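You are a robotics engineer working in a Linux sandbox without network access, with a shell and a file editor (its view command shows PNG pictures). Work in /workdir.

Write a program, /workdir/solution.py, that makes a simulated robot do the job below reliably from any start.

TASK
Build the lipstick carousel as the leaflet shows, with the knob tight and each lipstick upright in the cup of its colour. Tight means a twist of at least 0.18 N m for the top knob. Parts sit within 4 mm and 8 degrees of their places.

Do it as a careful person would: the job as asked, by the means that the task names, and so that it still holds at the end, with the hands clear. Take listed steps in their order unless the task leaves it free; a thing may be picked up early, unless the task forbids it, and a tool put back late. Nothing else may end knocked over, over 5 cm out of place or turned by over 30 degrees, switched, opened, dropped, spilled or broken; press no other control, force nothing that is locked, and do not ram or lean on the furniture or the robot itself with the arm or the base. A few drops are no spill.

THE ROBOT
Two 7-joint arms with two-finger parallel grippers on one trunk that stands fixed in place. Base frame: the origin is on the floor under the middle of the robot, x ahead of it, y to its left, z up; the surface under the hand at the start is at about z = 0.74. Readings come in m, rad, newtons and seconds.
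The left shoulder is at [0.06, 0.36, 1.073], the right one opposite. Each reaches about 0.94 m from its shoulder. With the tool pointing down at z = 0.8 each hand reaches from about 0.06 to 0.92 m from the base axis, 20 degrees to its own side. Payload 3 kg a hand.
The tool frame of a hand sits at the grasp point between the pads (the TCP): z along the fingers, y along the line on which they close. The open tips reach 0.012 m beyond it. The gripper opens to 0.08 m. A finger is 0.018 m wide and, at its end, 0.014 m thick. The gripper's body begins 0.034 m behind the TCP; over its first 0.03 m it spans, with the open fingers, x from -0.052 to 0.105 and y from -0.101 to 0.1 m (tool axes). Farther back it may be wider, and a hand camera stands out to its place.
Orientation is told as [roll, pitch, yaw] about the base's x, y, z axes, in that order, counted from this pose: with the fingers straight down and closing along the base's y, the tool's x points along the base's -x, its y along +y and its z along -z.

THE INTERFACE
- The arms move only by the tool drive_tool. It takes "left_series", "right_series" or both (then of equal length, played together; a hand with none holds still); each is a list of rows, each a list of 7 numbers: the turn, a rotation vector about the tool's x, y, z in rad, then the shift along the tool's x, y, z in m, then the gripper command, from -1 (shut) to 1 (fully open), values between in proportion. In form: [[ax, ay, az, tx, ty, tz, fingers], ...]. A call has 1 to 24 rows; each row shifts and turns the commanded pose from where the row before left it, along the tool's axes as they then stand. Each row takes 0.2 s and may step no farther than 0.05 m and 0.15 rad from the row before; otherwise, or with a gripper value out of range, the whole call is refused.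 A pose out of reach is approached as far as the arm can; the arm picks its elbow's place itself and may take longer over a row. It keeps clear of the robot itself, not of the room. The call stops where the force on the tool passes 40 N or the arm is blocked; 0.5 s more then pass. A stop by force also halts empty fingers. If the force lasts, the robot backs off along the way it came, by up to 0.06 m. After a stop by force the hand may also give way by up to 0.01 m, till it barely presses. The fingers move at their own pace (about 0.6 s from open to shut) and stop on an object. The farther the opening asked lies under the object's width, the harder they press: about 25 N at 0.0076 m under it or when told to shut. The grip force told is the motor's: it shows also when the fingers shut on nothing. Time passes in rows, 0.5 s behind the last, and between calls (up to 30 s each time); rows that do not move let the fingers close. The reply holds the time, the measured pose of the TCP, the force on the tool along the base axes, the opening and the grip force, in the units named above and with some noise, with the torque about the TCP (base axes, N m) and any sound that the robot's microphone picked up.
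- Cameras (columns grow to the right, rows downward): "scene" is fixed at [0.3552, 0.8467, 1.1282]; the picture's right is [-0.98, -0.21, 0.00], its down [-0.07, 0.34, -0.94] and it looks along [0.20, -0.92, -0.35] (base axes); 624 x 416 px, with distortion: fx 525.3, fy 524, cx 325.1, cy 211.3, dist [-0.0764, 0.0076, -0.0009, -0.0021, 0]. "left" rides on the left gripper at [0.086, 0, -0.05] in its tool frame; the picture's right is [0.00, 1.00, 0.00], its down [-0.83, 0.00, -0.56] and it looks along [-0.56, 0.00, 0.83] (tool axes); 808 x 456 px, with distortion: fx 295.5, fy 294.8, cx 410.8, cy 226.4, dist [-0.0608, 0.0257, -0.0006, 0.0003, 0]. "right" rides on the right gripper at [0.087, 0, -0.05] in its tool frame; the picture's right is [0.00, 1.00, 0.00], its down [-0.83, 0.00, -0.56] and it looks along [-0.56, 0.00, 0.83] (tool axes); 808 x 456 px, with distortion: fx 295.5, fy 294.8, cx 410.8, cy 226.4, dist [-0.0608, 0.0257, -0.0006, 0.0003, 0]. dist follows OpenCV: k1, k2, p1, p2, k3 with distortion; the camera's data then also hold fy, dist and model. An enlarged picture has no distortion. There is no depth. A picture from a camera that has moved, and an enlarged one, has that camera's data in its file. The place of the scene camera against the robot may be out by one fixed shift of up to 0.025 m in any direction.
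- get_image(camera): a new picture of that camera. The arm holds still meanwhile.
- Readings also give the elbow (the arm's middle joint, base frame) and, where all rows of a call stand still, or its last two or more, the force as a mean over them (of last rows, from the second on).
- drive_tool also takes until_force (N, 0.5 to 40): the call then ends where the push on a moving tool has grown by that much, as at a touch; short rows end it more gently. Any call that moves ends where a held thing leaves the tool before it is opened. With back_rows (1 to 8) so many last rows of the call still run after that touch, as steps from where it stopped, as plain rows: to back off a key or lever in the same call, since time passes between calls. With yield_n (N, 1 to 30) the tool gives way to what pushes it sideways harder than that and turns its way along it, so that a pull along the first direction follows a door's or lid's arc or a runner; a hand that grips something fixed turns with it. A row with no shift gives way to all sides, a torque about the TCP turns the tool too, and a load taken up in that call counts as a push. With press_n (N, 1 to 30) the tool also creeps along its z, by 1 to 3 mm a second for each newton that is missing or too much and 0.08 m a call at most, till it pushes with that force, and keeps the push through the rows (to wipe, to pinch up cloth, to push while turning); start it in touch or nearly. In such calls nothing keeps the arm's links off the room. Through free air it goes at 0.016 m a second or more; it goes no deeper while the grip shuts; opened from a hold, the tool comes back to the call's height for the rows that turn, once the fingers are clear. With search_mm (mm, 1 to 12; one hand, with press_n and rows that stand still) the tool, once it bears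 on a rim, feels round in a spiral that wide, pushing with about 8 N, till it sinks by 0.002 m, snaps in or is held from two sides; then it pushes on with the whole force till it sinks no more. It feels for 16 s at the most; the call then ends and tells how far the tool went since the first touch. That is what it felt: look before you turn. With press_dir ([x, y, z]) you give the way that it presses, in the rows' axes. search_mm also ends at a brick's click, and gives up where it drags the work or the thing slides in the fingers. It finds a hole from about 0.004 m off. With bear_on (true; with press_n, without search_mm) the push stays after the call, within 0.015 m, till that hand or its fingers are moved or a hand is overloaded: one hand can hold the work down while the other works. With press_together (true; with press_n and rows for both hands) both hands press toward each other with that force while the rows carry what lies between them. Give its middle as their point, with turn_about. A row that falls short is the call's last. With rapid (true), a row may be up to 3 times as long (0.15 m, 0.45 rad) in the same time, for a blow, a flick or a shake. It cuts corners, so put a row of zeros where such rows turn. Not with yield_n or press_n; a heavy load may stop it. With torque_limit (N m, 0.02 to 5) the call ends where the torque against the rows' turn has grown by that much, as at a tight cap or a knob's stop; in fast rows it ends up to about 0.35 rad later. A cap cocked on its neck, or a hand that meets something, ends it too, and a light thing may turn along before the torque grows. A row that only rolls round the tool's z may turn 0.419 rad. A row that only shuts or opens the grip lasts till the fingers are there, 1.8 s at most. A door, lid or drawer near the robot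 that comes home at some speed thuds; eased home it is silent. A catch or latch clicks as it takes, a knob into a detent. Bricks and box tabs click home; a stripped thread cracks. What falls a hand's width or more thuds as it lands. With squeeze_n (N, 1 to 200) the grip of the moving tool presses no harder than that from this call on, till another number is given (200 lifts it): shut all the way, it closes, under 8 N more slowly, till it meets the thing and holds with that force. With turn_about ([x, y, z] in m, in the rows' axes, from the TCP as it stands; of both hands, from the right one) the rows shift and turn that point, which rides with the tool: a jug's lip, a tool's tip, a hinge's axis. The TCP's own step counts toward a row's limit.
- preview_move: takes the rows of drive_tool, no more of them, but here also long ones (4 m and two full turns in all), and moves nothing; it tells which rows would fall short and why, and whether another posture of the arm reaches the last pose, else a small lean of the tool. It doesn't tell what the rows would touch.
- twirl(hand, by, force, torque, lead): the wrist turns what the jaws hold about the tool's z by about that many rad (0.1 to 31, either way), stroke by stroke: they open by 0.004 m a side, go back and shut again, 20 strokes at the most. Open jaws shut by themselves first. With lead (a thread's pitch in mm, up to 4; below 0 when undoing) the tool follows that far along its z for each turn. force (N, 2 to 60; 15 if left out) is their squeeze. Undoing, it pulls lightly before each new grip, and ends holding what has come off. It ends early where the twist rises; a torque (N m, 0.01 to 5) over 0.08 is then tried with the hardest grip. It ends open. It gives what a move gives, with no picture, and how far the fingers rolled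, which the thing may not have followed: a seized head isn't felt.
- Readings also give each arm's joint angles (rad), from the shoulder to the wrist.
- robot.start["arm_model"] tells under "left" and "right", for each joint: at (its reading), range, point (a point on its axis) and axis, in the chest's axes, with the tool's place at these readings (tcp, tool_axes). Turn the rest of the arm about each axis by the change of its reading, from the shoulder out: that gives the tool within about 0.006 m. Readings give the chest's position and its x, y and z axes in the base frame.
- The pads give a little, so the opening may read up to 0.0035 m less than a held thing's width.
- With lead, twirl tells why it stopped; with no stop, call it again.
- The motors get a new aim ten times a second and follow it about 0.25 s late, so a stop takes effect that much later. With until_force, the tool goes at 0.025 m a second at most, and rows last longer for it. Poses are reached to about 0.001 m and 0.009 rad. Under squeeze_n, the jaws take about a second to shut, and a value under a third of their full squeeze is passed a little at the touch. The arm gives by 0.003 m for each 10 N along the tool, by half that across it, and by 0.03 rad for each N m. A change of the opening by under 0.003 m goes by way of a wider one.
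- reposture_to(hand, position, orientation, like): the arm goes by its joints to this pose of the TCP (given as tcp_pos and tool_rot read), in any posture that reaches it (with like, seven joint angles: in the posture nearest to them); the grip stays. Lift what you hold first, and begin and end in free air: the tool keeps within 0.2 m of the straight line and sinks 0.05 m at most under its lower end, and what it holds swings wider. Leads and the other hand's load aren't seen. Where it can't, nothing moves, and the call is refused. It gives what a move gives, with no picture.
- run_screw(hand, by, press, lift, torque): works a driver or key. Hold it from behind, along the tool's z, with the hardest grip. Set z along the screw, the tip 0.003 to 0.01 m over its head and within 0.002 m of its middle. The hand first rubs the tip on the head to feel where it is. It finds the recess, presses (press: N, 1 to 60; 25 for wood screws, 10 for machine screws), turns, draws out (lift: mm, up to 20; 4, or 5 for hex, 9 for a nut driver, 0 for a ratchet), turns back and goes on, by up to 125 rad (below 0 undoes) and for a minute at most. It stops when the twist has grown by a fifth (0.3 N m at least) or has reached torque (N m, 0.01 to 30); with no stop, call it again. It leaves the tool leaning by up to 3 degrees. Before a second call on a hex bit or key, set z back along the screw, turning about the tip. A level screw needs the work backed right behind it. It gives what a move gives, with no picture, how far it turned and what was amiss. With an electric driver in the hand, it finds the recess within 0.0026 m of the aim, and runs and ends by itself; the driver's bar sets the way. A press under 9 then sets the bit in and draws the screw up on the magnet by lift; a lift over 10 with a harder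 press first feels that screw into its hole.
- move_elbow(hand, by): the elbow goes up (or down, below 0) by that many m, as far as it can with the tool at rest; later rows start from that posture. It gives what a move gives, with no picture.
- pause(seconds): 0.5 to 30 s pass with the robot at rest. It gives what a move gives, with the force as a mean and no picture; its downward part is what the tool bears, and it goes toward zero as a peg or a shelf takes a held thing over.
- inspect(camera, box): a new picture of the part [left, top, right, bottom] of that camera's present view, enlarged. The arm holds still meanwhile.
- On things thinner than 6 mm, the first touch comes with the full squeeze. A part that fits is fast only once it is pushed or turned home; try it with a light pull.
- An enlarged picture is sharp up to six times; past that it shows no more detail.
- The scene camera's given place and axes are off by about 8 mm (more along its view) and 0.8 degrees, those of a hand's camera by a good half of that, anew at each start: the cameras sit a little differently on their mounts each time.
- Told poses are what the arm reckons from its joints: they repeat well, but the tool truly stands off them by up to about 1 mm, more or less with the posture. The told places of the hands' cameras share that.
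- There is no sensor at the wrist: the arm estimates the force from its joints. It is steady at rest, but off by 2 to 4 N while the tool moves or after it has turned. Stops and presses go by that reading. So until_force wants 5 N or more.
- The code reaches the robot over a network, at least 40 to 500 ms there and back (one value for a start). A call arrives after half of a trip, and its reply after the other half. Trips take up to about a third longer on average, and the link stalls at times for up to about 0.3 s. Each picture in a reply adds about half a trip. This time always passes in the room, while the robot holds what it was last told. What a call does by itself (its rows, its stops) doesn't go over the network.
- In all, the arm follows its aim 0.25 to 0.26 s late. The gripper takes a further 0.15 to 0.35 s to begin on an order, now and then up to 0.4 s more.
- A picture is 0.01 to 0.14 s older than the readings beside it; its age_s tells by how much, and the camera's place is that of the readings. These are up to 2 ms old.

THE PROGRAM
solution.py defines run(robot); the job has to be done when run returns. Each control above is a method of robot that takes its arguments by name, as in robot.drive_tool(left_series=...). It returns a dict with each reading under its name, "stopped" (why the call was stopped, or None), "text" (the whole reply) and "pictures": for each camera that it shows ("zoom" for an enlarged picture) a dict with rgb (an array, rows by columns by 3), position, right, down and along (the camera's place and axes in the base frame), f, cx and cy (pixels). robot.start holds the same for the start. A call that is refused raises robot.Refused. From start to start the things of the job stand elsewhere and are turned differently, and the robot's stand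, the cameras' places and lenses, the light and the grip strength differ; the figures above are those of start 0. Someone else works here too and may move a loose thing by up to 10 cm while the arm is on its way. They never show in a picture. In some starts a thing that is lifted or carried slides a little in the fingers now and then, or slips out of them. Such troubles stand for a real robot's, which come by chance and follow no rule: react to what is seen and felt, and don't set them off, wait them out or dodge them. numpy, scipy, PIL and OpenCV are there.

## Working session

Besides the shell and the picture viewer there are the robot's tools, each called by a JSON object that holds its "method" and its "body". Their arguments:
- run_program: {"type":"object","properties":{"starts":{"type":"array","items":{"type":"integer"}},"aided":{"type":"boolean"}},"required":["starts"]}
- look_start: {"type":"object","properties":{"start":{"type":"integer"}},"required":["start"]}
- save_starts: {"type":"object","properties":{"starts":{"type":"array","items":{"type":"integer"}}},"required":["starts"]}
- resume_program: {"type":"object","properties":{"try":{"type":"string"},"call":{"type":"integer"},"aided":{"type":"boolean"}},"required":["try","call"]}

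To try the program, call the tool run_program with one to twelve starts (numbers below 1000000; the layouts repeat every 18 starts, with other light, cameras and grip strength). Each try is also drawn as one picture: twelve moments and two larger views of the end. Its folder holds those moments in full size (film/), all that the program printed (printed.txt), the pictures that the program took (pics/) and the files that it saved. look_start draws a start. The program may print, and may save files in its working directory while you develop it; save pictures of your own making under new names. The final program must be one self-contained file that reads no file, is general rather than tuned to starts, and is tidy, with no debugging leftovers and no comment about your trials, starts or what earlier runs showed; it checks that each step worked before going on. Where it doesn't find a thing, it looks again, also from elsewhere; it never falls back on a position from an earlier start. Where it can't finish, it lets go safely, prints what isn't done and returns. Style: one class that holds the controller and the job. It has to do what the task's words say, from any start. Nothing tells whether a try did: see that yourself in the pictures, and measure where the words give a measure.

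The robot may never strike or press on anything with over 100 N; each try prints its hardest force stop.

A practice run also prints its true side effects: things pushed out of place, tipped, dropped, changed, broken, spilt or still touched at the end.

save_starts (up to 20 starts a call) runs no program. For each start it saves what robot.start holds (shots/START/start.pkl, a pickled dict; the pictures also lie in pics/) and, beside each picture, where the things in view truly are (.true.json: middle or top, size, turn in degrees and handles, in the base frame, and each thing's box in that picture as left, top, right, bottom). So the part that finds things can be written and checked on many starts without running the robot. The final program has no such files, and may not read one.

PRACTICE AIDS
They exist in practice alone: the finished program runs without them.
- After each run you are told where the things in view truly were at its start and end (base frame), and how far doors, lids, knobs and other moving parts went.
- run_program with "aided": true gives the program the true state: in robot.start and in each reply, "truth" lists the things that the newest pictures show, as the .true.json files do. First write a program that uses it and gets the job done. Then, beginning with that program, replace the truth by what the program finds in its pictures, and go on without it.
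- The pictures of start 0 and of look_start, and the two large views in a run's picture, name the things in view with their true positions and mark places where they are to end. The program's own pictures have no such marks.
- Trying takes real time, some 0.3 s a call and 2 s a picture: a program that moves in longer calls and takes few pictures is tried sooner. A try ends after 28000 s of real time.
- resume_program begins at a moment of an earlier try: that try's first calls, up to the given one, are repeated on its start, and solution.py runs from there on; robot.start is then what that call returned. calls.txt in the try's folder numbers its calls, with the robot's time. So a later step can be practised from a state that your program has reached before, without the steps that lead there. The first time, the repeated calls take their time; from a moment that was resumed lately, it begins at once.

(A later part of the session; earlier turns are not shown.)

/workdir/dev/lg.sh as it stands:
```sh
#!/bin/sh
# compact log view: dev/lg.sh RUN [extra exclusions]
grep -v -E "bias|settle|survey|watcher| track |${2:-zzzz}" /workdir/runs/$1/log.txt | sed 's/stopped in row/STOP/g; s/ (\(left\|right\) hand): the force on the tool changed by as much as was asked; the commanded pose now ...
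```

{"method": "run_program", "body": {"starts": [267,260,252,204,261,263,214,257,254,253,265], "aided": true}}

```text
start 267: the program crashed; ended at 92 s after 33 calls; force stops 0; side effects: none; picture: runs/031_start267/film.png
truly, at the start (base frame, m): carousel base middle [0.292, -0.098, 0.822], turned -106.0 degrees; divider middle [0.343, -0.38, 0.766], turned -90.0 degrees; divider middle [0.381, -0.38, 0.766], turned -90.0 degrees; divider middle [0.419, -0.38, 0.766], turned -90.0 degrees; divider middle [0.457, -0.38, 0.766], turned -90.0 degrees; new red lipstick middle [0.288, -0.398, 0.776], turned 72.0 degrees; new orange lipstick middle [0.524, -0.113, 0.776], turned 162.0 degrees; new beige lipstick middle [0.481, -0.135, 0.776], turned 107.0 degrees; new pink lipstick middle [0.436, -0.16, 0.776], turned 110.0 degrees; new purple lipstick middle [0.622, -0.409, 0.776], turned 154.0 degrees; new brown lipstick middle [0.281, -0.49, 0.776], turned 88.0 degrees; thrust bearing middle [0.297, 0.086, 0.744], turned 67.0 degrees; large pink turntable middle [0.422, 0.302, 0.768], turned -87.0 degrees; spacer sleeve middle [0.671, 0.194, 0.751], turned 177.0 degrees; thrust bearing middle [0.531, 0.015, 0.744], turned 136.0 degrees; small cream turntable middle [0.378, -0.49, 0.761], turned 6.0 degrees
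truly, at the end (base frame, m): carousel base middle [0.292, -0.098, 0.822], turned -106.0 degrees; divider middle [0.343, -0.38, 0.766], turned -90.0 degrees; divider middle [0.381, -0.38, 0.766], turned -90.0 degrees; divider middle [0.419, -0.38, 0.766], turned -90.0 degrees; divider middle [0.457, -0.38, 0.766], turned -90.0 degrees; new red lipstick middle [0.288, -0.398, 0.776], turned 72.0 degrees; new orange lipstick middle [0.524, -0.113, 0.776], turned 162.0 degrees; new beige lipstick middle [0.481, -0.135, 0.776], turned 107.0 degrees; new pink lipstick middle [0.436, -0.16, 0.776], turned 110.0 degrees; new purple lipstick middle [0.622, -0.409, 0.776], turned 154.0 degrees; new brown lipstick middle [0.281, -0.49, 0.776], turned 88.0 degrees; thrust bearing middle [0.297, 0.086, 0.744], turned 67.0 degrees; large pink turntable middle [0.422, 0.302, 0.768], turned -87.0 degrees; spacer sleeve middle [0.671, 0.194, 0.751], turned 177.0 degrees; thrust bearing middle [0.531, 0.015, 0.744], turned 136.0 degrees; small cream turntable middle [0.378, -0.49, 0.761], turned 6.0 degrees
Traceback (most recent call last):
  File "solution.py", line 1782, in run
    return job.build()
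           ~~~~~~~~~^^
  File "solution.py", line 1683, in build
    self.take_stock()
    ~~~~~~~~~~~~~~~^^
  File "solution.py", line 1670, in take_stock
    views, self.step = self.find_carousel(), None
                       ~~~~~~~~~~~~~~~~~~^^
  File "solution.py", line 1268, in find_carousel
    self.track(views[0].arm, views)
    ~~~~~~~~~~^^^^^^^^^^^^^^^^^^^^^
  File "solution.py", line 1300, in track
    SNAP('track', self, arm, views, None)  #dev
    ~~~~^^^^^^^^^^^^^^^^^^^^^^^^^^^^^^^^^
  File "solution.py", line 1765, in SNAP
    _Snap(_D.snaps).dump((_D.n, name, _D.truth, (vars(job), *args))); _D.snaps.flush()
    ~~~~~~~~~~~~~~~~~~~~^^^^^^^^^^^^^^^^^^^^^^^^^^^^^^^^^^^^^^^^^^^^
AttributeError: Can't get local object 'run.<locals>.<lambda>'

start 260: the program crashed; ended at 79 s after 32 calls; force stops 0; side effects: none; picture: runs/031_start260/film.png
truly, at the start (base frame, m): carousel base middle [0.586, -0.082, 0.822], turned 87.0 degrees; divider middle [0.443, -0.43, 0.766], turned -90.0 degrees; divider middle [0.481, -0.43, 0.766], turned -90.0 degrees; divider middle [0.519, -0.43, 0.766], turned -90.0 degrees; divider middle [0.557, -0.43, 0.766], turned -90.0 degrees; new red lipstick middle [0.386, -0.452, 0.776], turned -134.0 degrees; new orange lipstick middle [0.402, -0.541, 0.776], turned 155.0 degrees; new beige lipstick middle [0.673, -0.277, 0.776], turned 90.0 degrees; new pink lipstick middle [0.553, -0.512, 0.776], turned -147.0 degrees; new purple lipstick middle [0.362, -0.311, 0.776], turned 26.0 degrees; new brown lipstick middle [0.406, -0.124, 0.776], turned 154.0 degrees; thrust bearing middle [0.392, -0.068, 0.744], turned -114.0 degrees; large pink turntable middle [0.493, 0.281, 0.768], turned -98.0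 degrees; spacer sleeve middle [0.482, -0.155, 0.751], turned -25.0 degrees; thrust bearing middle [0.758, 0.177, 0.744], turned 140.0 degrees; small cream turntable middle [0.483, -0.308, 0.766], turned -70.0 degrees
truly, at the end (base frame, m): carousel base middle [0.586, -0.082, 0.822], turned 87.0 degrees; divider middle [0.443, -0.43, 0.766], turned -90.0 degrees; divider middle [0.481, -0.43, 0.766], turned -90.0 degrees; divider middle [0.519, -0.43, 0.766], turned -90.0 degrees; divider middle [0.557, -0.43, 0.766], turned -90.0 degrees; new red lipstick middle [0.386, -0.452, 0.776], turned -134.0 degrees; new orange lipstick middle [0.402, -0.541, 0.776], turned 155.0 degrees; new beige lipstick middle [0.673, -0.277, 0.776], turned 90.0 degrees; new pink lipstick middle [0.553, -0.512, 0.776], turned -147.0 degrees; new purple lipstick middle [0.362, -0.311, 0.776], turned 26.0 degrees; new brown lipstick middle [0.406, -0.124, 0.776], turned 154.0 degrees; thrust bearing middle [0.392, -0.068, 0.744], turned -114.0 degrees; large pink turntable middle [0.493, 0.281, 0.768], turned -98.0 degrees; spacer sleeve middle [0.482, -0.155, 0.751], turned -25.0 degrees; thrust bearing middle [0.758, 0.177, 0.744], turned 140.0 degrees; small cream turntable middle [0.483, -0.308, 0.766], turned -70.0 degrees
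Traceback (most recent call last):
  File "solution.py", line 1782, in run
    return job.build()
           ~~~~~~~~~^^
  File "solution.py", line 1683, in build
    self.take_stock()
    ~~~~~~~~~~~~~~~^^
  File "solution.py", line 1670, in take_stock
    views, self.step = self.find_carousel(), None
                       ~~~~~~~~~~~~~~~~~~^^
  File "solution.py", line 1268, in find_carousel
    self.track(views[0].arm, views)
    ~~~~~~~~~~^^^^^^^^^^^^^^^^^^^^^
  File "solution.py", line 1300, in track
    SNAP('track', self, arm, views, None)  #dev
    ~~~~^^^^^^^^^^^^^^^^^^^^^^^^^^^^^^^^^
  File "solution.py", line 1765, in SNAP
    _Snap(_D.snaps).dump((_D.n, name, _D.truth, (vars(job), *args))); _D.snaps.flush()
    ~~~~~~~~~~~~~~~~~~~~^^^^^^^^^^^^^^^^^^^^^^^^^^^^^^^^^^^^^^^^^^^^
AttributeError: Can't get local object 'run.<locals>.<lambda>'

start 252: the program crashed; ended at 79 s after 32 calls; force stops 0; side effects: none; picture: runs/031_start252/film.png
truly, at the start (base frame, m): carousel base middle [0.641, -0.056, 0.822], turned -89.0 degrees; divider middle [0.543, -0.38, 0.766], turned -90.0 degrees; divider middle [0.581, -0.38, 0.766], turned -90.0 degrees; divider middle [0.619, -0.38, 0.766], turned -90.0 degrees; divider middle [0.657, -0.38, 0.766], turned -90.0 degrees; new red lipstick middle [0.689, -0.237, 0.781], turned 163.0 degrees; new orange lipstick middle [0.658, -0.484, 0.776], turned -57.0 degrees; new beige lipstick middle [0.725, -0.48, 0.776], turned 178.0 degrees; new pink lipstick middle [0.481, -0.275, 0.776], turned 79.0 degrees; new purple lipstick middle [0.754, -0.086, 0.776], turned -95.0 degrees; new brown lipstick middle [0.572, -0.469, 0.776], turned -8.0 degrees; thrust bearing middle [0.505, 0.031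, 0.744], turned 25.0 degrees; large pink turntable middle [0.621, 0.268, 0.768], turned -92.0 degrees; spacer sleeve middle [0.614, 0.397, 0.751], turned 169.0 degrees; thrust bearing middle [0.483, -0.101, 0.744], turned -105.0 degrees; small cream turntable middle [0.583, -0.258, 0.766], turned -70.0 degrees
truly, at the end (base frame, m): carousel base middle [0.641, -0.056, 0.822], turned -89.0 degrees; divider middle [0.543, -0.38, 0.766], turned -90.0 degrees; divider middle [0.581, -0.38, 0.766], turned -90.0 degrees; divider middle [0.619, -0.38, 0.766], turned -90.0 degrees; divider middle [0.657, -0.38, 0.766], turned -90.0 degrees; new red lipstick middle [0.689, -0.237, 0.781], turned 163.0 degrees; new orange lipstick middle [0.658, -0.484, 0.776], turned -57.0 degrees; new beige lipstick middle [0.725, -0.48, 0.776], turned 178.0 degrees; new pink lipstick middle [0.481, -0.275, 0.776], turned 79.0 degrees; new purple lipstick middle [0.754, -0.086, 0.776], turned -95.0 degrees; new brown lipstick middle [0.572, -0.469, 0.776], turned -8.0 degrees; thrust bearing middle [0.505, 0.031, 0.744], turned 25.0 degrees; large pink turntable middle [0.621, 0.268, 0.768], turned -92.0 degrees; spacer sleeve middle [0.614, 0.397, 0.751], turned 169.0 degrees; thrust bearing middle [0.483, -0.101, 0.744], turned -105.0 degrees; small cream turntable middle [0.583, -0.258, 0.766], turned -70.0 degrees
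Traceback (most recent call last):
  File "solution.py", line 1782, in run
    return job.build()
           ~~~~~~~~~^^
  File "solution.py", line 1683, in build
    self.take_stock()
    ~~~~~~~~~~~~~~~^^
  File "solution.py", line 1670, in take_stock
    views, self.step = self.find_carousel(), None
                       ~~~~~~~~~~~~~~~~~~^^
  File "solution.py", line 1268, in find_carousel
    self.track(views[0].arm, views)
    ~~~~~~~~~~^^^^^^^^^^^^^^^^^^^^^
  File "solution.py", line 1300, in track
    SNAP('track', self, arm, views, None)  #dev
    ~~~~^^^^^^^^^^^^^^^^^^^^^^^^^^^^^^^^^
  File "solution.py", line 1765, in SNAP
    _Snap(_D.snaps).dump((_D.n, name, _D.truth, (vars(job), *args))); _D.snaps.flush()
    ~~~~~~~~~~~~~~~~~~~~^^^^^^^^^^^^^^^^^^^^^^^^^^^^^^^^^^^^^^^^^^^^
AttributeError: Can't get local object 'run.<locals>.<lambda>'

start 204: the program crashed; ended at 86 s after 32 calls; force stops 0; side effects: none; picture: runs/031_start204/film.png
truly, at the start (base frame, m): carousel base middle [0.602, -0.045, 0.822], turned -13.0 degrees; divider middle [0.435, -0.473, 0.766], turned -84.0 degrees; divider middle [0.473, -0.469, 0.766], turned -84.0 degrees; divider middle [0.511, -0.465, 0.766], turned -84.0 degrees; divider middle [0.549, -0.46, 0.766], turned -84.0 degrees; new red lipstick middle [0.557, -0.312, 0.781], turned 180.0 degrees; new orange lipstick middle [0.546, -0.192, 0.776], turned 78.0 degrees; new beige lipstick middle [0.728, -0.41, 0.776], turned 28.0 degrees; new pink lipstick middle [0.579, -0.15, 0.776], turned -140.0 degrees; new purple lipstick middle [0.75, -0.361, 0.776], turned 112.0 degrees; new brown lipstick middle [0.68, -0.184, 0.776], turned -43.0 degrees; thrust bearing middle [0.366, 0.118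, 0.744], turned -36.0 degrees; large pink turntable middle [0.505, 0.23, 0.768], turned -90.0 degrees; spacer sleeve middle [0.39, 0.036, 0.751], turned 133.0 degrees; thrust bearing middle [0.45, -0.118, 0.744], turned -123.0 degrees; small cream turntable middle [0.462, -0.347, 0.766], turned -64.0 degrees
truly, at the end (base frame, m): carousel base middle [0.602, -0.045, 0.822], turned -13.0 degrees; divider middle [0.435, -0.473, 0.766], turned -84.0 degrees; divider middle [0.473, -0.469, 0.766], turned -84.0 degrees; divider middle [0.511, -0.465, 0.766], turned -84.0 degrees; divider middle [0.549, -0.46, 0.766], turned -84.0 degrees; new red lipstick middle [0.557, -0.312, 0.781], turned 180.0 degrees; new orange lipstick middle [0.546, -0.192, 0.776], turned 78.0 degrees; new beige lipstick middle [0.728, -0.41, 0.776], turned 28.0 degrees; new pink lipstick middle [0.579, -0.15, 0.776], turned -140.0 degrees; new purple lipstick middle [0.75, -0.361, 0.776], turned 112.0 degrees; new brown lipstick middle [0.68, -0.184, 0.776], turned -43.0 degrees; thrust bearing middle [0.366, 0.118, 0.744], turned -36.0 degrees; large pink turntable middle [0.505, 0.23, 0.768], turned -90.0 degrees; spacer sleeve middle [0.39, 0.036, 0.751], turned 133.0 degrees; thrust bearing middle [0.45, -0.118, 0.744], turned -123.0 degrees; small cream turntable middle [0.462, -0.347, 0.766], turned -64.0 degrees
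Traceback (most recent call last):
  File "solution.py", line 1782, in run
    return job.build()
           ~~~~~~~~~^^
  File "solution.py", line 1683, in build
    self.take_stock()
    ~~~~~~~~~~~~~~~^^
  File "solution.py", line 1670, in take_stock
    views, self.step = self.find_carousel(), None
                       ~~~~~~~~~~~~~~~~~~^^
  File "solution.py", line 1268, in find_carousel
    self.track(views[0].arm, views)
    ~~~~~~~~~~^^^^^^^^^^^^^^^^^^^^^
  File "solution.py", line 1300, in track
    SNAP('track', self, arm, views, None)  #dev
    ~~~~^^^^^^^^^^^^^^^^^^^^^^^^^^^^^^^^^
  File "solution.py", line 1765, in SNAP
    _Snap(_D.snaps).dump((_D.n, name, _D.truth, (vars(job), *args))); _D.snaps.flush()
    ~~~~~~~~~~~~~~~~~~~~^^^^^^^^^^^^^^^^^^^^^^^^^^^^^^^^^^^^^^^^^^^^
AttributeError: Can't get local object 'run.<locals>.<lambda>'

start 261: the program crashed; ended at 93 s after 32 calls; force stops 0; side effects: none; picture: runs/031_start261/film.png
truly, at the start (base frame, m): carousel base middle [0.569, -0.022, 0.822], turned 163.0 degrees; divider middle [0.599, -0.407, 0.766], turned -90.0 degrees; divider middle [0.637, -0.406, 0.766], turned -90.0 degrees; divider middle [0.675, -0.406, 0.766], turned -90.0 degrees; divider middle [0.713, -0.406, 0.766], turned -90.0 degrees; new red lipstick middle [0.821, -0.144, 0.776], turned 168.0 degrees; new orange lipstick middle [0.59, -0.13, 0.776], turned -174.0 degrees; new beige lipstick middle [0.533, -0.374, 0.776], turned 133.0 degrees; new pink lipstick middle [0.699, -0.111, 0.776], turned -3.0 degrees; new purple lipstick middle [0.755, -0.098, 0.776], turned 107.0 degrees; new brown lipstick middle [0.689, -0.04, 0.776], turned 75.0 degrees; thrust bearing middle [0.69, 0.061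, 0.744], turned -28.0 degrees; large pink turntable middle [0.656, 0.29, 0.768], turned -91.0 degrees; spacer sleeve middle [0.558, 0.086, 0.751], turned 94.0 degrees; thrust bearing middle [0.791, -0.031, 0.744], turned -67.0 degrees; small cream turntable middle [0.638, -0.284, 0.766], turned -70.0 degrees
truly, at the end (base frame, m): carousel base middle [0.569, -0.022, 0.822], turned 163.0 degrees; divider middle [0.599, -0.407, 0.766], turned -90.0 degrees; divider middle [0.637, -0.406, 0.766], turned -90.0 degrees; divider middle [0.675, -0.406, 0.766], turned -90.0 degrees; divider middle [0.713, -0.406, 0.766], turned -90.0 degrees; new red lipstick middle [0.821, -0.144, 0.776], turned 168.0 degrees; new orange lipstick middle [0.59, -0.13, 0.776], turned -174.0 degrees; new beige lipstick middle [0.533, -0.374, 0.776], turned 133.0 degrees; new pink lipstick middle [0.699, -0.111, 0.776], turned -3.0 degrees; new purple lipstick middle [0.755, -0.098, 0.776], turned 107.0 degrees; new brown lipstick middle [0.689, -0.04, 0.776], turned 75.0 degrees; thrust bearing middle [0.69, 0.061, 0.744], turned -28.0 degrees; large pink turntable middle [0.656, 0.29, 0.768], turned -91.0 degrees; spacer sleeve middle [0.558, 0.086, 0.751], turned 94.0 degrees; thrust bearing middle [0.791, -0.031, 0.744], turned -67.0 degrees; small cream turntable middle [0.638, -0.284, 0.766], turned -70.0 degrees
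Traceback (most recent call last):
  File "solution.py", line 1782, in run
    return job.build()
           ~~~~~~~~~^^
  File "solution.py", line 1683, in build
    self.take_stock()
    ~~~~~~~~~~~~~~~^^
  File "solution.py", line 1670, in take_stock
    views, self.step = self.find_carousel(), None
                       ~~~~~~~~~~~~~~~~~~^^
  File "solution.py", line 1268, in find_carousel
    self.track(views[0].arm, views)
    ~~~~~~~~~~^^^^^^^^^^^^^^^^^^^^^
  File "solution.py", line 1300, in track
    SNAP('track', self, arm, views, None)  #dev
    ~~~~^^^^^^^^^^^^^^^^^^^^^^^^^^^^^^^^^
  File "solution.py", line 1765, in SNAP
    _Snap(_D.snaps).dump((_D.n, name, _D.truth, (vars(job), *args))); _D.snaps.flush()
    ~~~~~~~~~~~~~~~~~~~~^^^^^^^^^^^^^^^^^^^^^^^^^^^^^^^^^^^^^^^^^^^^
AttributeError: Can't get local object 'run.<locals>.<lambda>'

start 263: the program ran to its end; ended at 726 s after 338 calls; force stops 0; side effects: none; picture: runs/031_start263/film.png
truly, at the start (base frame, m): carousel base middle [0.603, 0.084, 0.822], turned 80.0 degrees; divider middle [0.505, -0.275, 0.766], turned -89.0 degrees; divider middle [0.543, -0.274, 0.766], turned -89.0 degrees; divider middle [0.581, -0.273, 0.766], turned -89.0 degrees; divider middle [0.619, -0.272, 0.766], turned -89.0 degrees; new red lipstick middle [0.445, 0.024, 0.776], turned -114.0 degrees; new orange lipstick middle [0.485, 0.076, 0.776], turned -61.0 degrees; new beige lipstick middle [0.592, -0.363, 0.776], turned 82.0 degrees; new pink lipstick middle [0.543, -0.371, 0.776], turned -96.0 degrees; new purple lipstick middle [0.676, 0.197, 0.776], turned -80.0 degrees; new brown lipstick middle [0.698, -0.05, 0.776], turned 18.0 degrees; thrust bearing middle [0.758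, 0.427, 0.744], turned 61.0 degrees; large pink turntable middle [0.502, 0.379, 0.768], turned -87.0 degrees; spacer sleeve middle [0.472, 0.147, 0.751], turned -95.0 degrees; thrust bearing middle [0.499, -0.032, 0.744], turned 37.0 degrees; small cream turntable middle [0.543, -0.152, 0.766], turned -69.0 degrees
truly, at the end (base frame, m): carousel base middle [0.603, 0.084, 0.822], turned 80.0 degrees; divider middle [0.736, -0.376, 0.761], turned -37.0 degrees; divider middle [0.543, -0.274, 0.766], turned -89.0 degrees; divider middle [0.581, -0.273, 0.766], turned -89.0 degrees; divider middle [0.619, -0.272, 0.766], turned -89.0 degrees; new red lipstick middle [0.446, 0.572, 0.776], turned -77.0 degrees; new orange lipstick middle [0.576, 0.523, 0.776], turned -64.0 degrees; new beige lipstick middle [0.456, -0.405, 0.776], turned -162.0 degrees; new pink lipstick middle [0.585, -0.456, 0.776], turned -4.0 degrees; new purple lipstick middle [0.676, 0.197, 0.776], turned -80.0 degrees; new brown lipstick middle [0.698, -0.05, 0.776], turned 18.0 degrees; thrust bearing middle [0.758, 0.427, 0.744], turned 61.0 degrees; large pink turntable middle [0.502, 0.379, 0.768], turned -87.0 degrees; spacer sleeve middle [0.774, 0.522, 0.751], turned 87.0 degrees; thrust bearing middle [0.499, -0.032, 0.744], turned 37.0 degrees; small cream turntable middle [0.543, -0.152, 0.766], turned -69.0 degrees

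start 214: the program ran to its end; ended at 903 s after 435 calls; force stops 0; side effects: none; picture: runs/031_start214/film.png
truly, at the start (base frame, m): carousel base middle [0.595, 0.022, 0.822], turned 36.0 degrees; divider middle [0.443, -0.33, 0.766], turned -90.0 degrees; divider middle [0.481, -0.33, 0.766], turned -90.0 degrees; divider middle [0.519, -0.33, 0.766], turned -90.0 degrees; divider middle [0.557, -0.33, 0.766], turned -90.0 degrees; new red lipstick middle [0.488, -0.188, 0.781], turned 145.0 degrees; new orange lipstick middle [0.491, -0.268, 0.781], turned 73.0 degrees; new beige lipstick middle [0.699, -0.445, 0.776], turned -6.0 degrees; new pink lipstick middle [0.374, -0.241, 0.776], turned -91.0 degrees; new purple lipstick middle [0.374, -0.332, 0.776], turned -89.0 degrees; new brown lipstick middle [0.586, -0.154, 0.781], turned -17.0 degrees; thrust bearing middle [0.44, 0.018, 0.744], turned -60.0 degrees; large pink turntable middle [0.505, 0.33, 0.768], turned -90.0 degrees; spacer sleeve middle [0.638, 0.272, 0.756], turned -120.0 degrees; thrust bearing middle [0.456, 0.149, 0.744], turned 35.0 degrees; small cream turntable middle [0.552, -0.477, 0.761], turned 170.0 degrees
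truly, at the end (base frame, m): carousel base middle [0.595, 0.022, 0.822], turned 36.0 degrees; divider middle [0.406, -0.465, 0.761], turned -128.0 degrees; divider middle [0.917, -0.469, 0.742], turned -86.0 degrees; divider middle [0.398, -0.064, 0.761], turned -128.0 degrees; divider middle [0.944, -0.306, 0.761], turned -3.0 degrees; new red lipstick middle [0.829, -0.402, 0.776], turned -50.0 degrees; new orange lipstick middle [0.387, 0.085, 0.776], turned 83.0 degrees; new beige lipstick middle [0.699, -0.445, 0.776], turned -6.0 degrees; new pink lipstick middle [0.766, -0.563, 0.776], turned 103.0 degrees; new purple lipstick middle [0.716, -0.305, 0.776], turned -92.0 degrees; new brown lipstick middle [0.584, -0.155, 0.781], turned -18.0 degrees; thrust bearing middle [0.44, 0.018, 0.744], turned -60.0 degrees; large pink turntable middle [0.505, 0.33, 0.768], turned -90.0 degrees; spacer sleeve middle [0.625, 0.485, 0.751], turned 88.0 degrees; thrust bearing middle [0.456, 0.149, 0.744], turned 35.0 degrees; small cream turntable middle [0.552, -0.477, 0.761], turned 170.0 degrees

start 257: the program ran to its end; ended at 749 s after 343 calls; force stops 1, the hardest at 40 N; side effects: ca tray r is still touched; picture: runs/031_start257/film.png
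truly, at the start (base frame, m): carousel base middle [0.661, 0.035, 0.822], turned -86.0 degrees; divider middle [0.55, -0.267, 0.766], turned -101.0 degrees; divider middle [0.587, -0.274, 0.766], turned -101.0 degrees; divider middle [0.624, -0.282, 0.766], turned -101.0 degrees; divider middle [0.662, -0.289, 0.766], turned -101.0 degrees; new red lipstick middle [0.709, 0.165, 0.776], turned 37.0 degrees; new orange lipstick middle [0.485, -0.231, 0.776], turned -96.0 degrees; new beige lipstick middle [0.537, 0.015, 0.776], turned -171.0 degrees; new pink lipstick middle [0.575, -0.393, 0.776], turned -177.0 degrees; new purple lipstick middle [0.47, -0.162, 0.776], turned 48.0 degrees; new brown lipstick middle [0.479, -0.007, 0.776], turned 97.0 degrees; thrust bearing middle [0.505, 0.07, 0.744], turned 153.0 degrees; large pink turntable middle [0.605, 0.382, 0.768], turned -90.0 degrees; spacer sleeve middle [0.925, 0.333, 0.751], turned -156.0 degrees; thrust bearing middle [0.633, 0.177, 0.744], turned 5.0 degrees; small cream turntable middle [0.612, -0.155, 0.766], turned -81.0 degrees
truly, at the end (base frame, m): carousel base middle [0.661, 0.034, 0.822], turned -86.0 degrees; divider middle [0.548, -0.267, 0.766], turned -101.0 degrees; divider middle [0.709, -0.445, 0.761], turned 97.0 degrees; divider middle [0.624, -0.281, 0.766], turned -101.0 degrees; divider middle [0.661, -0.289, 0.766], turned -101.0 degrees; new red lipstick middle [0.546, 0.534, 0.776], turned 40.0 degrees; new orange lipstick middle [0.485, -0.231, 0.776], turned -96.0 degrees; new beige lipstick middle [0.537, 0.015, 0.776], turned -171.0 degrees; new pink lipstick middle [0.589, -0.364, 0.75], turned 124.0 degrees; new purple lipstick middle [0.47, -0.162, 0.776],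 turned 48.0 degrees; new brown lipstick middle [0.479, -0.007, 0.776], turned 97.0 degrees; thrust bearing middle [0.505, 0.07, 0.744], turned 153.0 degrees; large pink turntable middle [0.605, 0.382, 0.768], turned -90.0 degrees; spacer sleeve middle [0.926, 0.334, 0.751], turned -155.0 degrees; thrust bearing middle [0.64, 0.175, 0.744], turned -4.0 degrees; small cream turntable middle [0.612, -0.155, 0.766], turned -81.0 degrees

start 254: the program crashed; ended at 472 s after 211 calls; force stops 0; side effects: ca red on the floor; picture: runs/031_start254/film.png
truly, at the start (base frame, m): carousel base middle [0.468, 0.11, 0.822], turned 83.0 degrees; divider middle [0.393, -0.23, 0.766], turned -90.0 degrees; divider middle [0.431, -0.23, 0.766], turned -90.0 degrees; divider middle [0.469, -0.23, 0.766], turned -90.0 degrees; divider middle [0.507, -0.23, 0.766], turned -90.0 degrees; new red lipstick middle [0.32, -0.307, 0.776], turned 102.0 degrees; new orange lipstick middle [0.389, 0.24, 0.776], turned -22.0 degrees; new beige lipstick middle [0.542, -0.354, 0.776], turned -119.0 degrees; new pink lipstick middle [0.622, 0.012, 0.776], turned -98.0 degrees; new purple lipstick middle [0.617, 0.239, 0.776], turned 80.0 degrees; new brown lipstick middle [0.368, 0.035, 0.776], turned -108.0 degrees; thrust bearing middle [0.557, 0.254, 0.744], turned -99.0 degrees; large pink turntable middle [0.466, 0.428, 0.768], turned -92.0 degrees; spacer sleeve middle [0.327, 0.396, 0.751], turned -55.0 degrees; thrust bearing middle [0.364, 0.102, 0.744], turned 90.0 degrees; small cream turntable middle [0.468, -0.113, 0.766], turned -101.0 degrees
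truly, at the end (base frame, m): carousel base middle [0.468, 0.11, 0.822], turned 83.0 degrees; divider middle [0.393, -0.23, 0.766], turned -90.0 degrees; divider middle [0.677, -0.315, 0.761], turned -127.0 degrees; divider middle [0.416, -0.414, 0.761], turned 143.0 degrees; divider middle [0.507, -0.23, 0.766], turned -90.0 degrees; new red lipstick middle [0.096, -0.309, 0.01], turned -71.0 degrees; new orange lipstick middle [0.389, 0.24, 0.776], turned -22.0 degrees; new beige lipstick middle [0.542, -0.354, 0.776], turned -119.0 degrees; new pink lipstick middle [0.622, 0.012, 0.776], turned -98.0 degrees; new purple lipstick middle [0.617, 0.239, 0.776], turned 80.0 degrees; new brown lipstick middle [0.368, 0.035, 0.776], turned -108.0 degrees; thrust bearing middle [0.557, 0.254, 0.744], turned -99.0 degrees; large pink turntable middle [0.466, 0.428, 0.768], turned -92.0 degrees; spacer sleeve middle [0.327, 0.396, 0.751], turned -55.0 degrees; thrust bearing middle [0.364, 0.102, 0.744], turned 90.0 degrees; small cream turntable middle [0.468, -0.113, 0.766], turned -101.0 degrees
Traceback (most recent call last):
  File "solution.py", line 1797, in run
    job.step = None; job.lose(thing); job.find_missing()
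                                      ~~~~~~~~~~~~~~~~^^
  File "solution.py", line 1256, in find_missing
    raise RuntimeError("not to be seen: " + ", ".join(self.missing()))
RuntimeError: not to be seen: red lipstick

During handling of the above exception, another exception occurred:

Traceback (most recent call last):
  File "solution.py", line 1799, in run
    LOG('INJECTION FAILED', e); job.take_stock(); job.find_missing(); continue
                                                  ~~~~~~~~~~~~~~~~^^
  File "solution.py", line 1256, in find_missing
    raise RuntimeError("not to be seen: " + ", ".join(self.missing()))
RuntimeError: not to be seen: red lipstick

start 253: the program ran to its end; ended at 506 s after 263 calls; force stops 0; side effects: none; picture: runs/031_start253/film.png
truly, at the start (base frame, m): carousel base middle [0.493, 0.13, 0.822], turned -142.0 degrees; divider middle [0.493, -0.28, 0.766], turned -90.0 degrees; divider middle [0.531, -0.28, 0.766], turned -90.0 degrees; divider middle [0.569, -0.28, 0.766], turned -90.0 degrees; divider middle [0.607, -0.28, 0.766], turned -90.0 degrees; new red lipstick middle [0.516, -0.377, 0.776], turned 51.0 degrees; new orange lipstick middle [0.664, -0.395, 0.776], turned -129.0 degrees; new beige lipstick middle [0.711, 0.003, 0.776], turned 69.0 degrees; new pink lipstick middle [0.741, -0.211, 0.776], turned -180.0 degrees; new purple lipstick middle [0.723, -0.13, 0.776], turned 126.0 degrees; new brown lipstick middle [0.56, -0.056, 0.776], turned 52.0 degrees; thrust bearing middle [0.646, -0.011, 0.744], turned 68.0 degrees; large pink turntable middle [0.556, 0.391, 0.768], turned -90.0 degrees; spacer sleeve middle [0.556, -0.007, 0.751], turned -44.0 degrees; thrust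 bearing middle [0.826, 0.338, 0.744], turned 73.0 degrees; small cream turntable middle [0.533, -0.158, 0.766], turned -70.0 degrees
truly, at the end (base frame, m): carousel base middle [0.498, 0.142, 0.822], turned -144.0 degrees; divider middle [0.493, -0.28, 0.766], turned -90.0 degrees; divider middle [0.531, -0.28, 0.766], turned -90.0 degrees; divider middle [0.806, -0.373, 0.761], turned -128.0 degrees; divider middle [0.65, -0.278, 0.753], turned -92.0 degrees; new red lipstick middle [0.445, -0.435, 0.776], turned -125.0 degrees; new orange lipstick middle [0.695, -0.484, 0.776], turned -116.0 degrees; new beige lipstick middle [0.711, 0.003, 0.776], turned 69.0 degrees; new pink lipstick middle [0.555, -0.514, 0.776], turned -137.0 degrees; new purple lipstick middle [0.723, -0.13, 0.776], turned 126.0 degrees; new brown lipstick middle [0.56, -0.056, 0.776], turned 52.0 degrees; thrust bearing middle [0.646, -0.011, 0.744], turned 68.0 degrees; large pink turntable middle [0.556, 0.391, 0.768], turned -90.0 degrees; spacer sleeve middle [0.894, -0.485, 0.751], turned 102.0 degrees; thrust bearing middle [0.826, 0.338, 0.744], turned 73.0 degrees; small cream turntable middle [0.533, -0.158, 0.766], turned -70.0 degrees

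start 265: the program crashed; ended at 245 s after 105 calls; force stops 0; side effects: none; picture: runs/031_start265/film.png
truly, at the start (base frame, m): carousel base middle [0.672, 0.044, 0.822], turned -83.0 degrees; divider middle [0.543, -0.28, 0.766], turned -90.0 degrees; divider middle [0.581, -0.28, 0.766], turned -90.0 degrees; divider middle [0.619, -0.28, 0.766], turned -90.0 degrees; divider middle [0.657, -0.28, 0.766], turned -90.0 degrees; new red lipstick middle [0.738, -0.405, 0.776], turned 117.0 degrees; new orange lipstick middle [0.513, 0.157, 0.776], turned 23.0 degrees; new beige lipstick middle [0.771, -0.055, 0.776], turned -136.0 degrees; new pink lipstick middle [0.66, -0.414, 0.776], turned -99.0 degrees; new purple lipstick middle [0.682, -0.168, 0.781], turned 45.0 degrees; new brown lipstick middle [0.542, -0.042, 0.776], turned -121.0 degrees; thrust bearing middle [0.802, 0.522, 0.744], turned -45.0 degrees; large pink turntable middle [0.615, 0.375, 0.768], turned -90.0 degrees; spacer sleeve middle [0.751, 0.205, 0.751], turned -110.0 degrees; thrust bearing middle [0.523, 0.077, 0.744], turned 35.0 degrees; small cream turntable middle [0.583, -0.158, 0.766], turned -70.0 degrees
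truly, at the end (base frame, m): carousel base middle [0.672, 0.044, 0.822], turned -83.0 degrees; divider middle [0.877, -0.434, 0.761], turned -153.0 degrees; divider middle [0.816, -0.283, 0.761], turned -128.0 degrees; divider middle [0.507, -0.432, 0.761], turned -127.0 degrees; divider middle [0.643, -0.278, 0.759], turned -91.0 degrees; new red lipstick middle [0.738, -0.405, 0.776], turned 117.0 degrees; new orange lipstick middle [0.513, 0.157, 0.776], turned 23.0 degrees; new beige lipstick middle [0.771, -0.055, 0.776], turned -136.0 degrees; new pink lipstick middle [0.66, -0.414, 0.776], turned -99.0 degrees; new purple lipstick middle [0.682, -0.168, 0.781], turned 45.0 degrees; new brown lipstick middle [0.542, -0.042, 0.776], turned -121.0 degrees; thrust bearing middle [0.802, 0.522, 0.744], turned -45.0 degrees; large pink turntable middle [0.615, 0.375, 0.768], turned -90.0 degrees; spacer sleeve middle [0.751, 0.205, 0.751], turned -110.0 degrees; thrust bearing middle [0.523, 0.077, 0.744], turned 35.0 degrees; small cream turntable middle [0.583, -0.158, 0.766], turned -70.0 degrees
Traceback (most recent call last):
  File "solution.py", line 1787, in run
    plan = job.step = job.plan_aside(thing); arm = plan.arm
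                                                   ^^^^^^^^
AttributeError: 'types.SimpleNamespace' object has no attribute 'arm'
```

```bash
cd /workdir; for s in 263 214; do echo "--- $s"; sh dev/lg.sh 031_start$s " pick |elbow|arms| T .*force$| lower .*None|carousel" | sed 's/ [-0-9.]*\/[0-9.]*\/[0-9.]*//2g' | cut -c1-170; done
```

```text
--- 263
26 KIND B
26 DROP divider 2.239
34 held [23.3 0.5 34.3] 0.0033 33.9 (-0.1 0.1 -0.2)
44 found divider [0.4299 -0.2756 0.7433] 93.2 lean 92 0.78/0.93/0.68 err [-0.1 0.6 0.5] tilt 90 yaw 0.2
44 == divider 109.8 right 1.3 0.076 (0.3367 0.9433) [0. 0. 3.2] (ASIDE [0.7350 -0.3750 0.7400] 1.571)
51 held [27. 0.2 9.4] 0.0611 33.6 (-1.2 0.3 -0.5)
53 aside [-0.5 -0. 0.6] [-2.1 2.4 0.5]
56 T 141.7 STOP 11 force
56 lower [ 0.1 -0.9 3.5] STOP 11 force (0 -1.5 -0.1)
64 found divider [0.7306 -0.3968 0.7434] 169.0 lean 91 0.84/0.94/0.79 err [-0.3 0.8 0.9] tilt 90 yaw -0.0
64 == divider 156.9 right 6.9 0.076 (0.6592 -0.3336) [50. -0. 79.] (ASIDE [0.7350 -0.3750 0.7400] 1.49e-08)
71 held [11.3 0.2 33.2] 0.0611 34.6 (-1.3 0 -0.6)
73 aside [-0.2 0.5 0.2] [-2.2 4.8 0.3]
77 T 185.9 STOP 12 force
77 lower [0.5 0. 3.3] STOP 12 force (1.7 -0.6 1.1)
85 found divider [0.7356 -0.3747 0.7402] 142.6 0.72/0.50/0.82 err [-0.4 1.3 0.2] tilt 180 yaw -0.4
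85 DROP red lipstick 3.055
93 held [-0.4 0. 67. ] 0.0178 34.2 (-0.9 0.1 0.7)
103 found red lipstick [0.4443 0.0421 0.7507] lean 91 0.64/0.86/0.84 err [-0.8 1.6 -0.2] tilt 90
103 == orange lipstick 234.4 left 2.8 0.0325 (0.426 -0.5004) [ 0. 0. -50.] (ASIDE [0.5750 0.5250 0.7400] 0)
110 held [ 1.6 0.1 66.7] 0.0178 34.2 (-1 -0.3 -0.1)
112 aside [ 0.9 -0.2 -1.5] [ 1.4 -5.5 -0. ]
115 T 264.2 STOP 11 force
115 lower [ 0.7 -0.2 5.6] STOP 11 force (-0.5 -0.2 1.4)
123 found orange lipstick [0.5766 0.5237 0.7398] 0.75/0.95/0.84 err [ 0.6 0.7 -0.2] tilt 0
123 == red lipstick 276.1 left 20.1 0.0265 (0.4032 -2.455) [50. 0. 99.5] (ASIDE [0.4450 0.5750 0.7400] 1.571)
130 held [-37.3 0.2 -36.3] 0.0178 34.9 (-0.2 0 0.7)
132 aside [-0. -0. -0.] [ 3. -16.3 0. ]
136 T 309 STOP 10 force
136 lower [-0.2 -0.3 6.6] STOP 10 force (0.6 -0.3 0.1)
144 found red lipstick [0.4764 0.5558 0.7496] lean 91 0.67/0.78/0.81 err [-0.5 0.9 -0.8] tilt 90
144 == red lipstick 322.3 left 4.6 0.0325 (0.3426 -2.244) [ 35. 0. 146.1] (ASIDE [0.4450 0.5750 0.7400] 0)
151 held [53.1 0.2 46. ] 0.0178 34.2 (0.7 0 0.7)
153 aside [ 0.5 -0.1 -0.3] [-1.3 2.3 0. ]
157 T 353.5 STOP 12 force
157 lower [0.5 0.2 3.5] STOP 12 force (-1.6 1.1 -0.8)
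165 found red lipstick [0.4461 0.5734 0.7399] 0.79/0.87/0.85 err [ 0.1 1.4 -0.1] tilt 0
165 DROP knob 1.844
172 held [-0.1 0.6 14.1] 0.0259 34.3 (-0.6 -1 0.3)
182 found knob [0.6639 0.3179 0.7446] 0.37/0.87/0.57
182 DROP sleeve 2.817
189 held [ 0.1 -0.3 17.9] 0.0226 34.2 (0.6 -0.4 1.8)
200 found sleeve MISSING
206 found sleeve MISSING
212 found sleeve MISSING
218 found sleeve MISSING
224 found sleeve MISSING
230 found sleeve MISSING
236 found sleeve [0.4727 0.1312 0.7513] lean 88 0.44/0.81/0.87 err [ 0.2 1.2 -0.4] tilt 90
236 == sleeve 511.7 left 5 0.0376 (0.3757 0.4072) [ 12. 0. -87.3] (ASIDE [0.7750 0.5250 0.7400] 0.3998)
244 held [-16.6 0.8 7.1] 0.0226 34.4 (0.2 0.3 0.8)
246 aside [ 0.7 0.4 -0.9] [-0.1 -2.1 -0. ]
249 T 541.4 STOP 11 force
249 lower [-0.2 0.6 6.2] STOP 11 force (0.4 0.1 1)
257 found sleeve [0.7742 0.5229 0.7400] 0.70/0.91/0.87 err [ 0.2 0.9 -0. ] tilt 180
257 DROP pink lipstick 0.2487
265 held [-0.2 -0.7 67.3] 0.0178 33.7 (0.2 -0.4 0.5)
276 gone beige lipstick [0.5917 -0.3617 0.7404] 0.05/0.21/0.85 err [-19.3 37.3 26.4] tilt 90
276 found beige lipstick [0.5950 -0.3663 0.7496] lean 90 0.68/0.94/0.76 err [ 1.1 1. -0.5] tilt 90
276 found pink lipstick [0.5418 -0.4012 0.7496] lean 89 0.50/0.90/0.77 err [-0.1 0.5 -0.1] tilt 90
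276 == beige lipstick 592.6 right 4.6 0.0325 (0.5784 1.589) [ 35. 0. -61.6] (ASIDE [0.4550 -0.4050 0.7400] 1.49e-08)
283 held [52.5 -0.1 44.8] 0.0178 33.8 (1.9 -0.3 -0.4)
285 aside [ 0.2 -0.6 0.6] [2.9 5.8 0. ]
289 T 624.2 STOP 11 force
289 lower [ 0.6 -0.1 3.6] STOP 11 force (0.1 -0.8 -1.1)
297 found beige lipstick [0.4561 -0.4042 0.7403] 0.64/0.96/0.84 err [0.1 0.8 0.3] tilt 0
297 == pink lipstick 640 right 8 0.0265 (0.4263 -0.1567) [12. 0. 47.9] (ASIDE [0.5850 -0.4550 0.7400] 1.571)
304 held [61.1 0.8 -6.5] 0.0178 33.6 (0.2 -0.7 -0.5)
306 aside [-0.2 0.3 2.1] [ -1.1 -43.6 -0. ]
309 T 667 STOP 11 force
309 lower [ 0.4 -0.3 5.5] STOP 11 force (0.7 -0.7 0.9)
317 found pink lipstick [0.5667 -0.4870 0.7497] lean 90 0.58/0.92/0.77 err [ 0.8 0.9 -0.4] tilt 90
317 == pink lipstick 682.1 right 4.6 0.0325 (0.5428 -0.1232) [35. -0. 56.1] (ASIDE [0.5850 -0.4550 0.7400] 1.49e-08)
324 held [52.5 -0.9 45. ] 0.0178 34.1 (-0.3 0.7 1.4)
326 aside [ 0.1 -0.1 0.8] [ 5.2 16.4 -0. ]
330 T 709.7 STOP 12 force
330 lower [ 0.2 -0.3 3.6] STOP 12 force (-0.3 0.6 -0.5)
338 found pink lipstick [0.5857 -0.4546 0.7403] 0.72/0.96/0.84 err [0.7 1.4 0.3] tilt 0
--- 214
26 KIND B
26 DROP divider 1.829
34 held [-16.3 -0.5 39.1] 0.0035 31.1 (0.1 -0.2 -1.5)
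44 found divider [0.4432 -0.3283 0.7556] 89.8 lean 81 0.81/0.92/0.53 err [-1. 0.6 -0.1] tilt 90 yaw -0.2
44 == divider 104.1 right 2.3 0.018 (0.3075 -0.9126) [12. 0. 89.8] (ASIDE [0.4050 -0.4650 0.7400] 0)
51 held [-12.1 0.3 40.4] 0.0035 30.3 (0.2 0.4 -1.1)
53 aside [-0.6 0.4 -0.3] [ -7.2 -26.5 1.5]
56 T 132.7 STOP 11 force
56 lower [-0.4 0.4 3.3] STOP 11 force (-2 0.1 -0.8)
64 found divider [0.4059 -0.4647 0.7396] 51.8 0.72/0.95/0.81 err [-0.1 0.3 -0.4] tilt 0 yaw -0.2
64 == purple lipstick 146 right 0.5 0.0325 (0.2465 -0.02095) [ 6. 0. 55.] (ASIDE [0.7150 -0.3050 0.7400] 0)
72 held [-6.5 0.1 67.4] 0.018 30.9 (-2.1 -0.5 -0.4)
74 aside [ 0.3 -0.1 -0.4] [ 8.6 -4.7 -0. ]
77 T 176.7 STOP 12 force
77 lower [0.1 0.6 4.3] STOP 12 force (-0.3 -0.5 1.7)
85 found purple lipstick [0.7153 -0.3046 0.7402] 0.79/0.96/0.84 err [-0.7 0.4 0.2] tilt 0
85 == divider 189.8 right 1 0.012 (0.3802 -0.7665) [ 0. 0. 90.2] (ASIDE [0.3950 -0.0650 0.7400] 0)
92 held [-20.5 0.4 35.4] 0.0035 30.5 (1.1 -0.3 -1.8)
94 aside [ 1.6 1. -0.6] [-0.8 -9. 1.8]
97 T 227.4 STOP 12 force
97 lower [-0. 0.5 3.6] STOP 12 force (-1.8 1.9 1.8)
105 found divider [0.3970 -0.0633 0.7403] 52.2 0.57/0.95/0.79 err [-1. 0.7 0.3] tilt 0 yaw 0.2
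105 == orange lipstick 239.6 right 0.8 0.0325 (0.356 0.03711) [ 0. 0. 55.] (ASIDE [0.8250 -0.3950 0.7400] 0)
112 held [ 0.1 0.6 67.2] 0.018 31.1 (-1.5 -0.1 0.3)
114 aside [ 0.3 0.3 -1.3] [ 1.2 -7.7 -0. ]
117 T 266.6 STOP 11 force
117 lower [0.7 1.2 5. ] STOP 11 force (0.5 -0.7 3)
125 found orange lipstick [0.8266 -0.3941 0.7402] 0.79/0.95/0.84 err [-0.4 0.9 0.2] tilt 0
125 == pink lipstick 279.8 right 2 0.0325 (0.2545 0.01688) [ 0. 0. 65.] (ASIDE [0.7650 -0.5650 0.7400] 0)
132 held [-0.2 -0.1 66.8] 0.018 30.7 (-0.4 0.3 -1.7)
134 aside [ 0.1 0.4 -0.8] [ 8.6 -9.6 0. ]
137 T 309.6 STOP 12 force
137 lower [0.7 0.2 4.8] STOP 12 force (-0.4 0.3 -0.9)
145 found pink lipstick [0.7655 -0.5639 0.7409] 0.75/0.96/0.85 err [-0.5 1.1 0.9] tilt 0
145 DROP red lipstick 6.436
152 held [-45.6 -0.4 53.1] 0.018 31.3 (0.3 0 0.4)
162 found red lipstick [0.4891 -0.1754 0.7552] lean 90 0.56/0.84/0.85 err [-0.9 0. 0.3] tilt 90
162 == divider 353.6 right 4.8 0.018 (0.4492 -0.3949) [35. 0. 90.4] (ASIDE [0.9450 -0.3050 0.7400] 0)
169 held [-6.4 -0. 43.7] 0.0035 30.9 (0.3 -0.5 1.3)
171 aside [-0.3 0.4 1.7] [-5.1 -8.1 -0.1]
184 found divider [0.9434 -0.3055 0.7400] 177.7 0.66/0.93/0.81 err [-0.6 0.5 0. ] tilt 0 yaw 0.7
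184 == divider 398.9 right 8.6 0.076 (0.4907 0.8492) [40. -0. -0.2] (ASIDE [0.9450 -0.4650 0.7400] 0)
191 held [15.1 -0.8 31.7] 0.0616 31.1 (-2 -0.7 2.9)
193 aside [ 1.4 0.6 -0.4] [-3.4 31.4 0.4]
204 found divider [0.8948 -0.4694 0.7432] 93.8 lean 91 0.88/0.95/0.68 err [-1.2 0.9 0.7] tilt 90 yaw -0.2
204 == orange lipstick 438.3 right 0.1 0.0325 (0.6818 0.04277) [ 0. 0. 40.] (ASIDE [0.3850 0.0850 0.7400] 0)
211 held [-0.3 -0.3 67.3] 0.018 31 (-0.8 -0.9 0.1)
213 aside [ 0.6 -0.1 -0.8] [ 9.9 -4.2 -0. ]
217 T 463.9 STOP 11 force
217 lower [0.4 0.3 4.5] STOP 11 force (1.2 -1.6 -1.8)
226 found orange lipstick [0.3867 0.0855 0.7404] 0.84/0.91/0.84 err [-0.3 0.5 0.4] tilt 0
226 NO PLAN
226 DROP knob 3.295
234 held [ 0.7 0.4 14. ] 0.0262 30.6 (1.3 -0.6 2.8)
244 found knob [0.4560 0.1036 0.7397] 0.81/0.89/0.56
244 == red lipstick 518.1 right 4.8 0.0325 (0.3142 2.457) [ 35. -0. -111.3] (ASIDE [0.8250 -0.4050 0.7400] 1.49e-08)
253 held [53. 0.1 45.7] 0.0178 31 (2.2 0.3 -1)
255 aside [ 0.1 -0.1 0.1] [ 3.3 3.2 -0. ]
267 found red lipstick [0.8288 -0.4018 0.7401] 0.79/0.96/0.84 err [-0.2 0.2 0.1] tilt 0
267 DROP sleeve 3.106
275 held [-0.7 -0.1 17.6] 0.0242 31.4 (0.9 0.3 0.6)
277 T 590.5 the left wrist leant on something, up to 6 N
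285 found sleeve [0.6271 0.2626 0.7560] lean 87 0.66/0.89/0.65 err [ 0.4 0.7 -0.4] tilt 90
285 == sleeve 603.2 left 10.2 0.08 (0.6058 -0.4851) [ 28. 0. -32.4] (ASIDE [0.6250 0.4850 0.7400] 0.3993)
291 T 615.1 STOP 11 force
291 lower [0.2 0.3 5.4] STOP 11 force (-1.3 -0.1 0.2)
291 SETBACK the fingers do not get down beside the sleeve
304 found sleeve [0.6271 0.2626 0.7560] lean 86 0.67/0.88/0.65 err [ 0.3 0.7 -0.3] tilt 90
304 == sleeve 636.3 left 12.6 0.08 (0.5453 2.675) [ 12. 0. 147.4] (ASIDE [0.6250 0.4850 0.7400] 0.3992)
311 T 653.6 STOP 11 force
311 lower [-0.8 -0.9 5.1] STOP 11 force (-1 -0.9 -0.3)
311 SETBACK the fingers do not get down beside the sleeve
324 found sleeve [0.6269 0.2625 0.7561] lean 86 0.69/0.89/0.65 err [ 0.2 0.6 -0.2] tilt 90
324 == sleeve 676.8 left 15.1 0.08 (0.6058 -0.4875) [ 28. -0. -32.2] (ASIDE [0.6250 0.4850 0.7400] 0.3992)
330 T 689 STOP 10 force
330 lower [-0.3 0.1 5.9] STOP 10 force (-0.4 -0.1 0.1)
330 SETBACK the fingers do not get down beside the sleeve
343 found sleeve [0.6272 0.2625 0.7558] lean 86 0.66/0.89/0.65 err [ 0.5 0.6 -0.4] tilt 90
343 == sleeve 710.1 left 17.6 0.08 (0.5459 2.669) [ 12. 0. 147.7] (ASIDE [0.6250 0.4850 0.7400] 0.399)
350 T 727.2 STOP 11 force
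350 lower [-0.1 -1. 4.9] STOP 11 force (-1.6 -0.4 0.8)
350 SETBACK the fingers do not get down beside the sleeve
364 found sleeve [0.6271 0.2626 0.7559] lean 87 0.67/0.89/0.65 err [ 0.4 0.7 -0.4] tilt 90
364 == sleeve 752 left 20.5 0.08 (0.5456 2.67) [ 12. 0. 147.7] (ASIDE [0.6250 0.4850 0.7400] 0.3994)
371 T 769.2 STOP 10 force
371 lower [-0.4 -0.6 4.7] STOP 10 force (1.1 0.8 0.3)
371 SETBACK the fingers do not get down beside the sleeve
371 DROP pink lipstick 0.05369
379 held [-0.3 0.8 67. ] 0.018 31.3 (-1.5 0 -1.3)
389 found pink lipstick [0.7767 -0.5572 0.7498] lean 90 0.55/0.91/0.84 err [-0.6 0. -0.5] tilt 90
389 == sleeve 802.3 left 21.4 0.08 (0.5441 2.671) [ 12. 0. 147.7] (ASIDE [0.6250 0.4850 0.7400] 0.4)
396 T 819.1 STOP 10 force
396 lower [ 0.3 -0.7 3.8] STOP 10 force (2.5 -0.5 0.6)
397 held [-16.3 -25.6 11.3] 0.0227 31.3 (0.4 -0.9 0.9)
399 aside [-0.5 0.7 -0.1] [-2.4 20. -0. ]
403 T 835.3 STOP 12 force
403 lower [ 0.2 -0.1 3. ] STOP 12 force (0.2 -0.6 1.3)
411 found sleeve [0.6256 0.4855 0.7403] 0.79/0.93/0.87 err [0.6 0.5 0.3] tilt 0
411 == pink lipstick 848.1 right 6.3 0.0325 (0.5589 2.452) [ 50. 0. -150.4] (ASIDE [0.7650 -0.5650 0.7400] 1.49e-08)
420 held [40.7 -0.2 58.1] 0.0178 31.2 (-0.3 0.7 0.2)
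422 aside [-0.1 -0.7 -0.5] [ 17. -14.6 -0. ]
426 T 887 STOP 12 force
426 lower [ 0.2 -0.1 4.4] STOP 12 force (1.2 -1.6 1.4)
435 found pink lipstick [0.7655 -0.5626 0.7406] 0.74/0.96/0.85 err [-0.5 0.4 0.6] tilt 0
```

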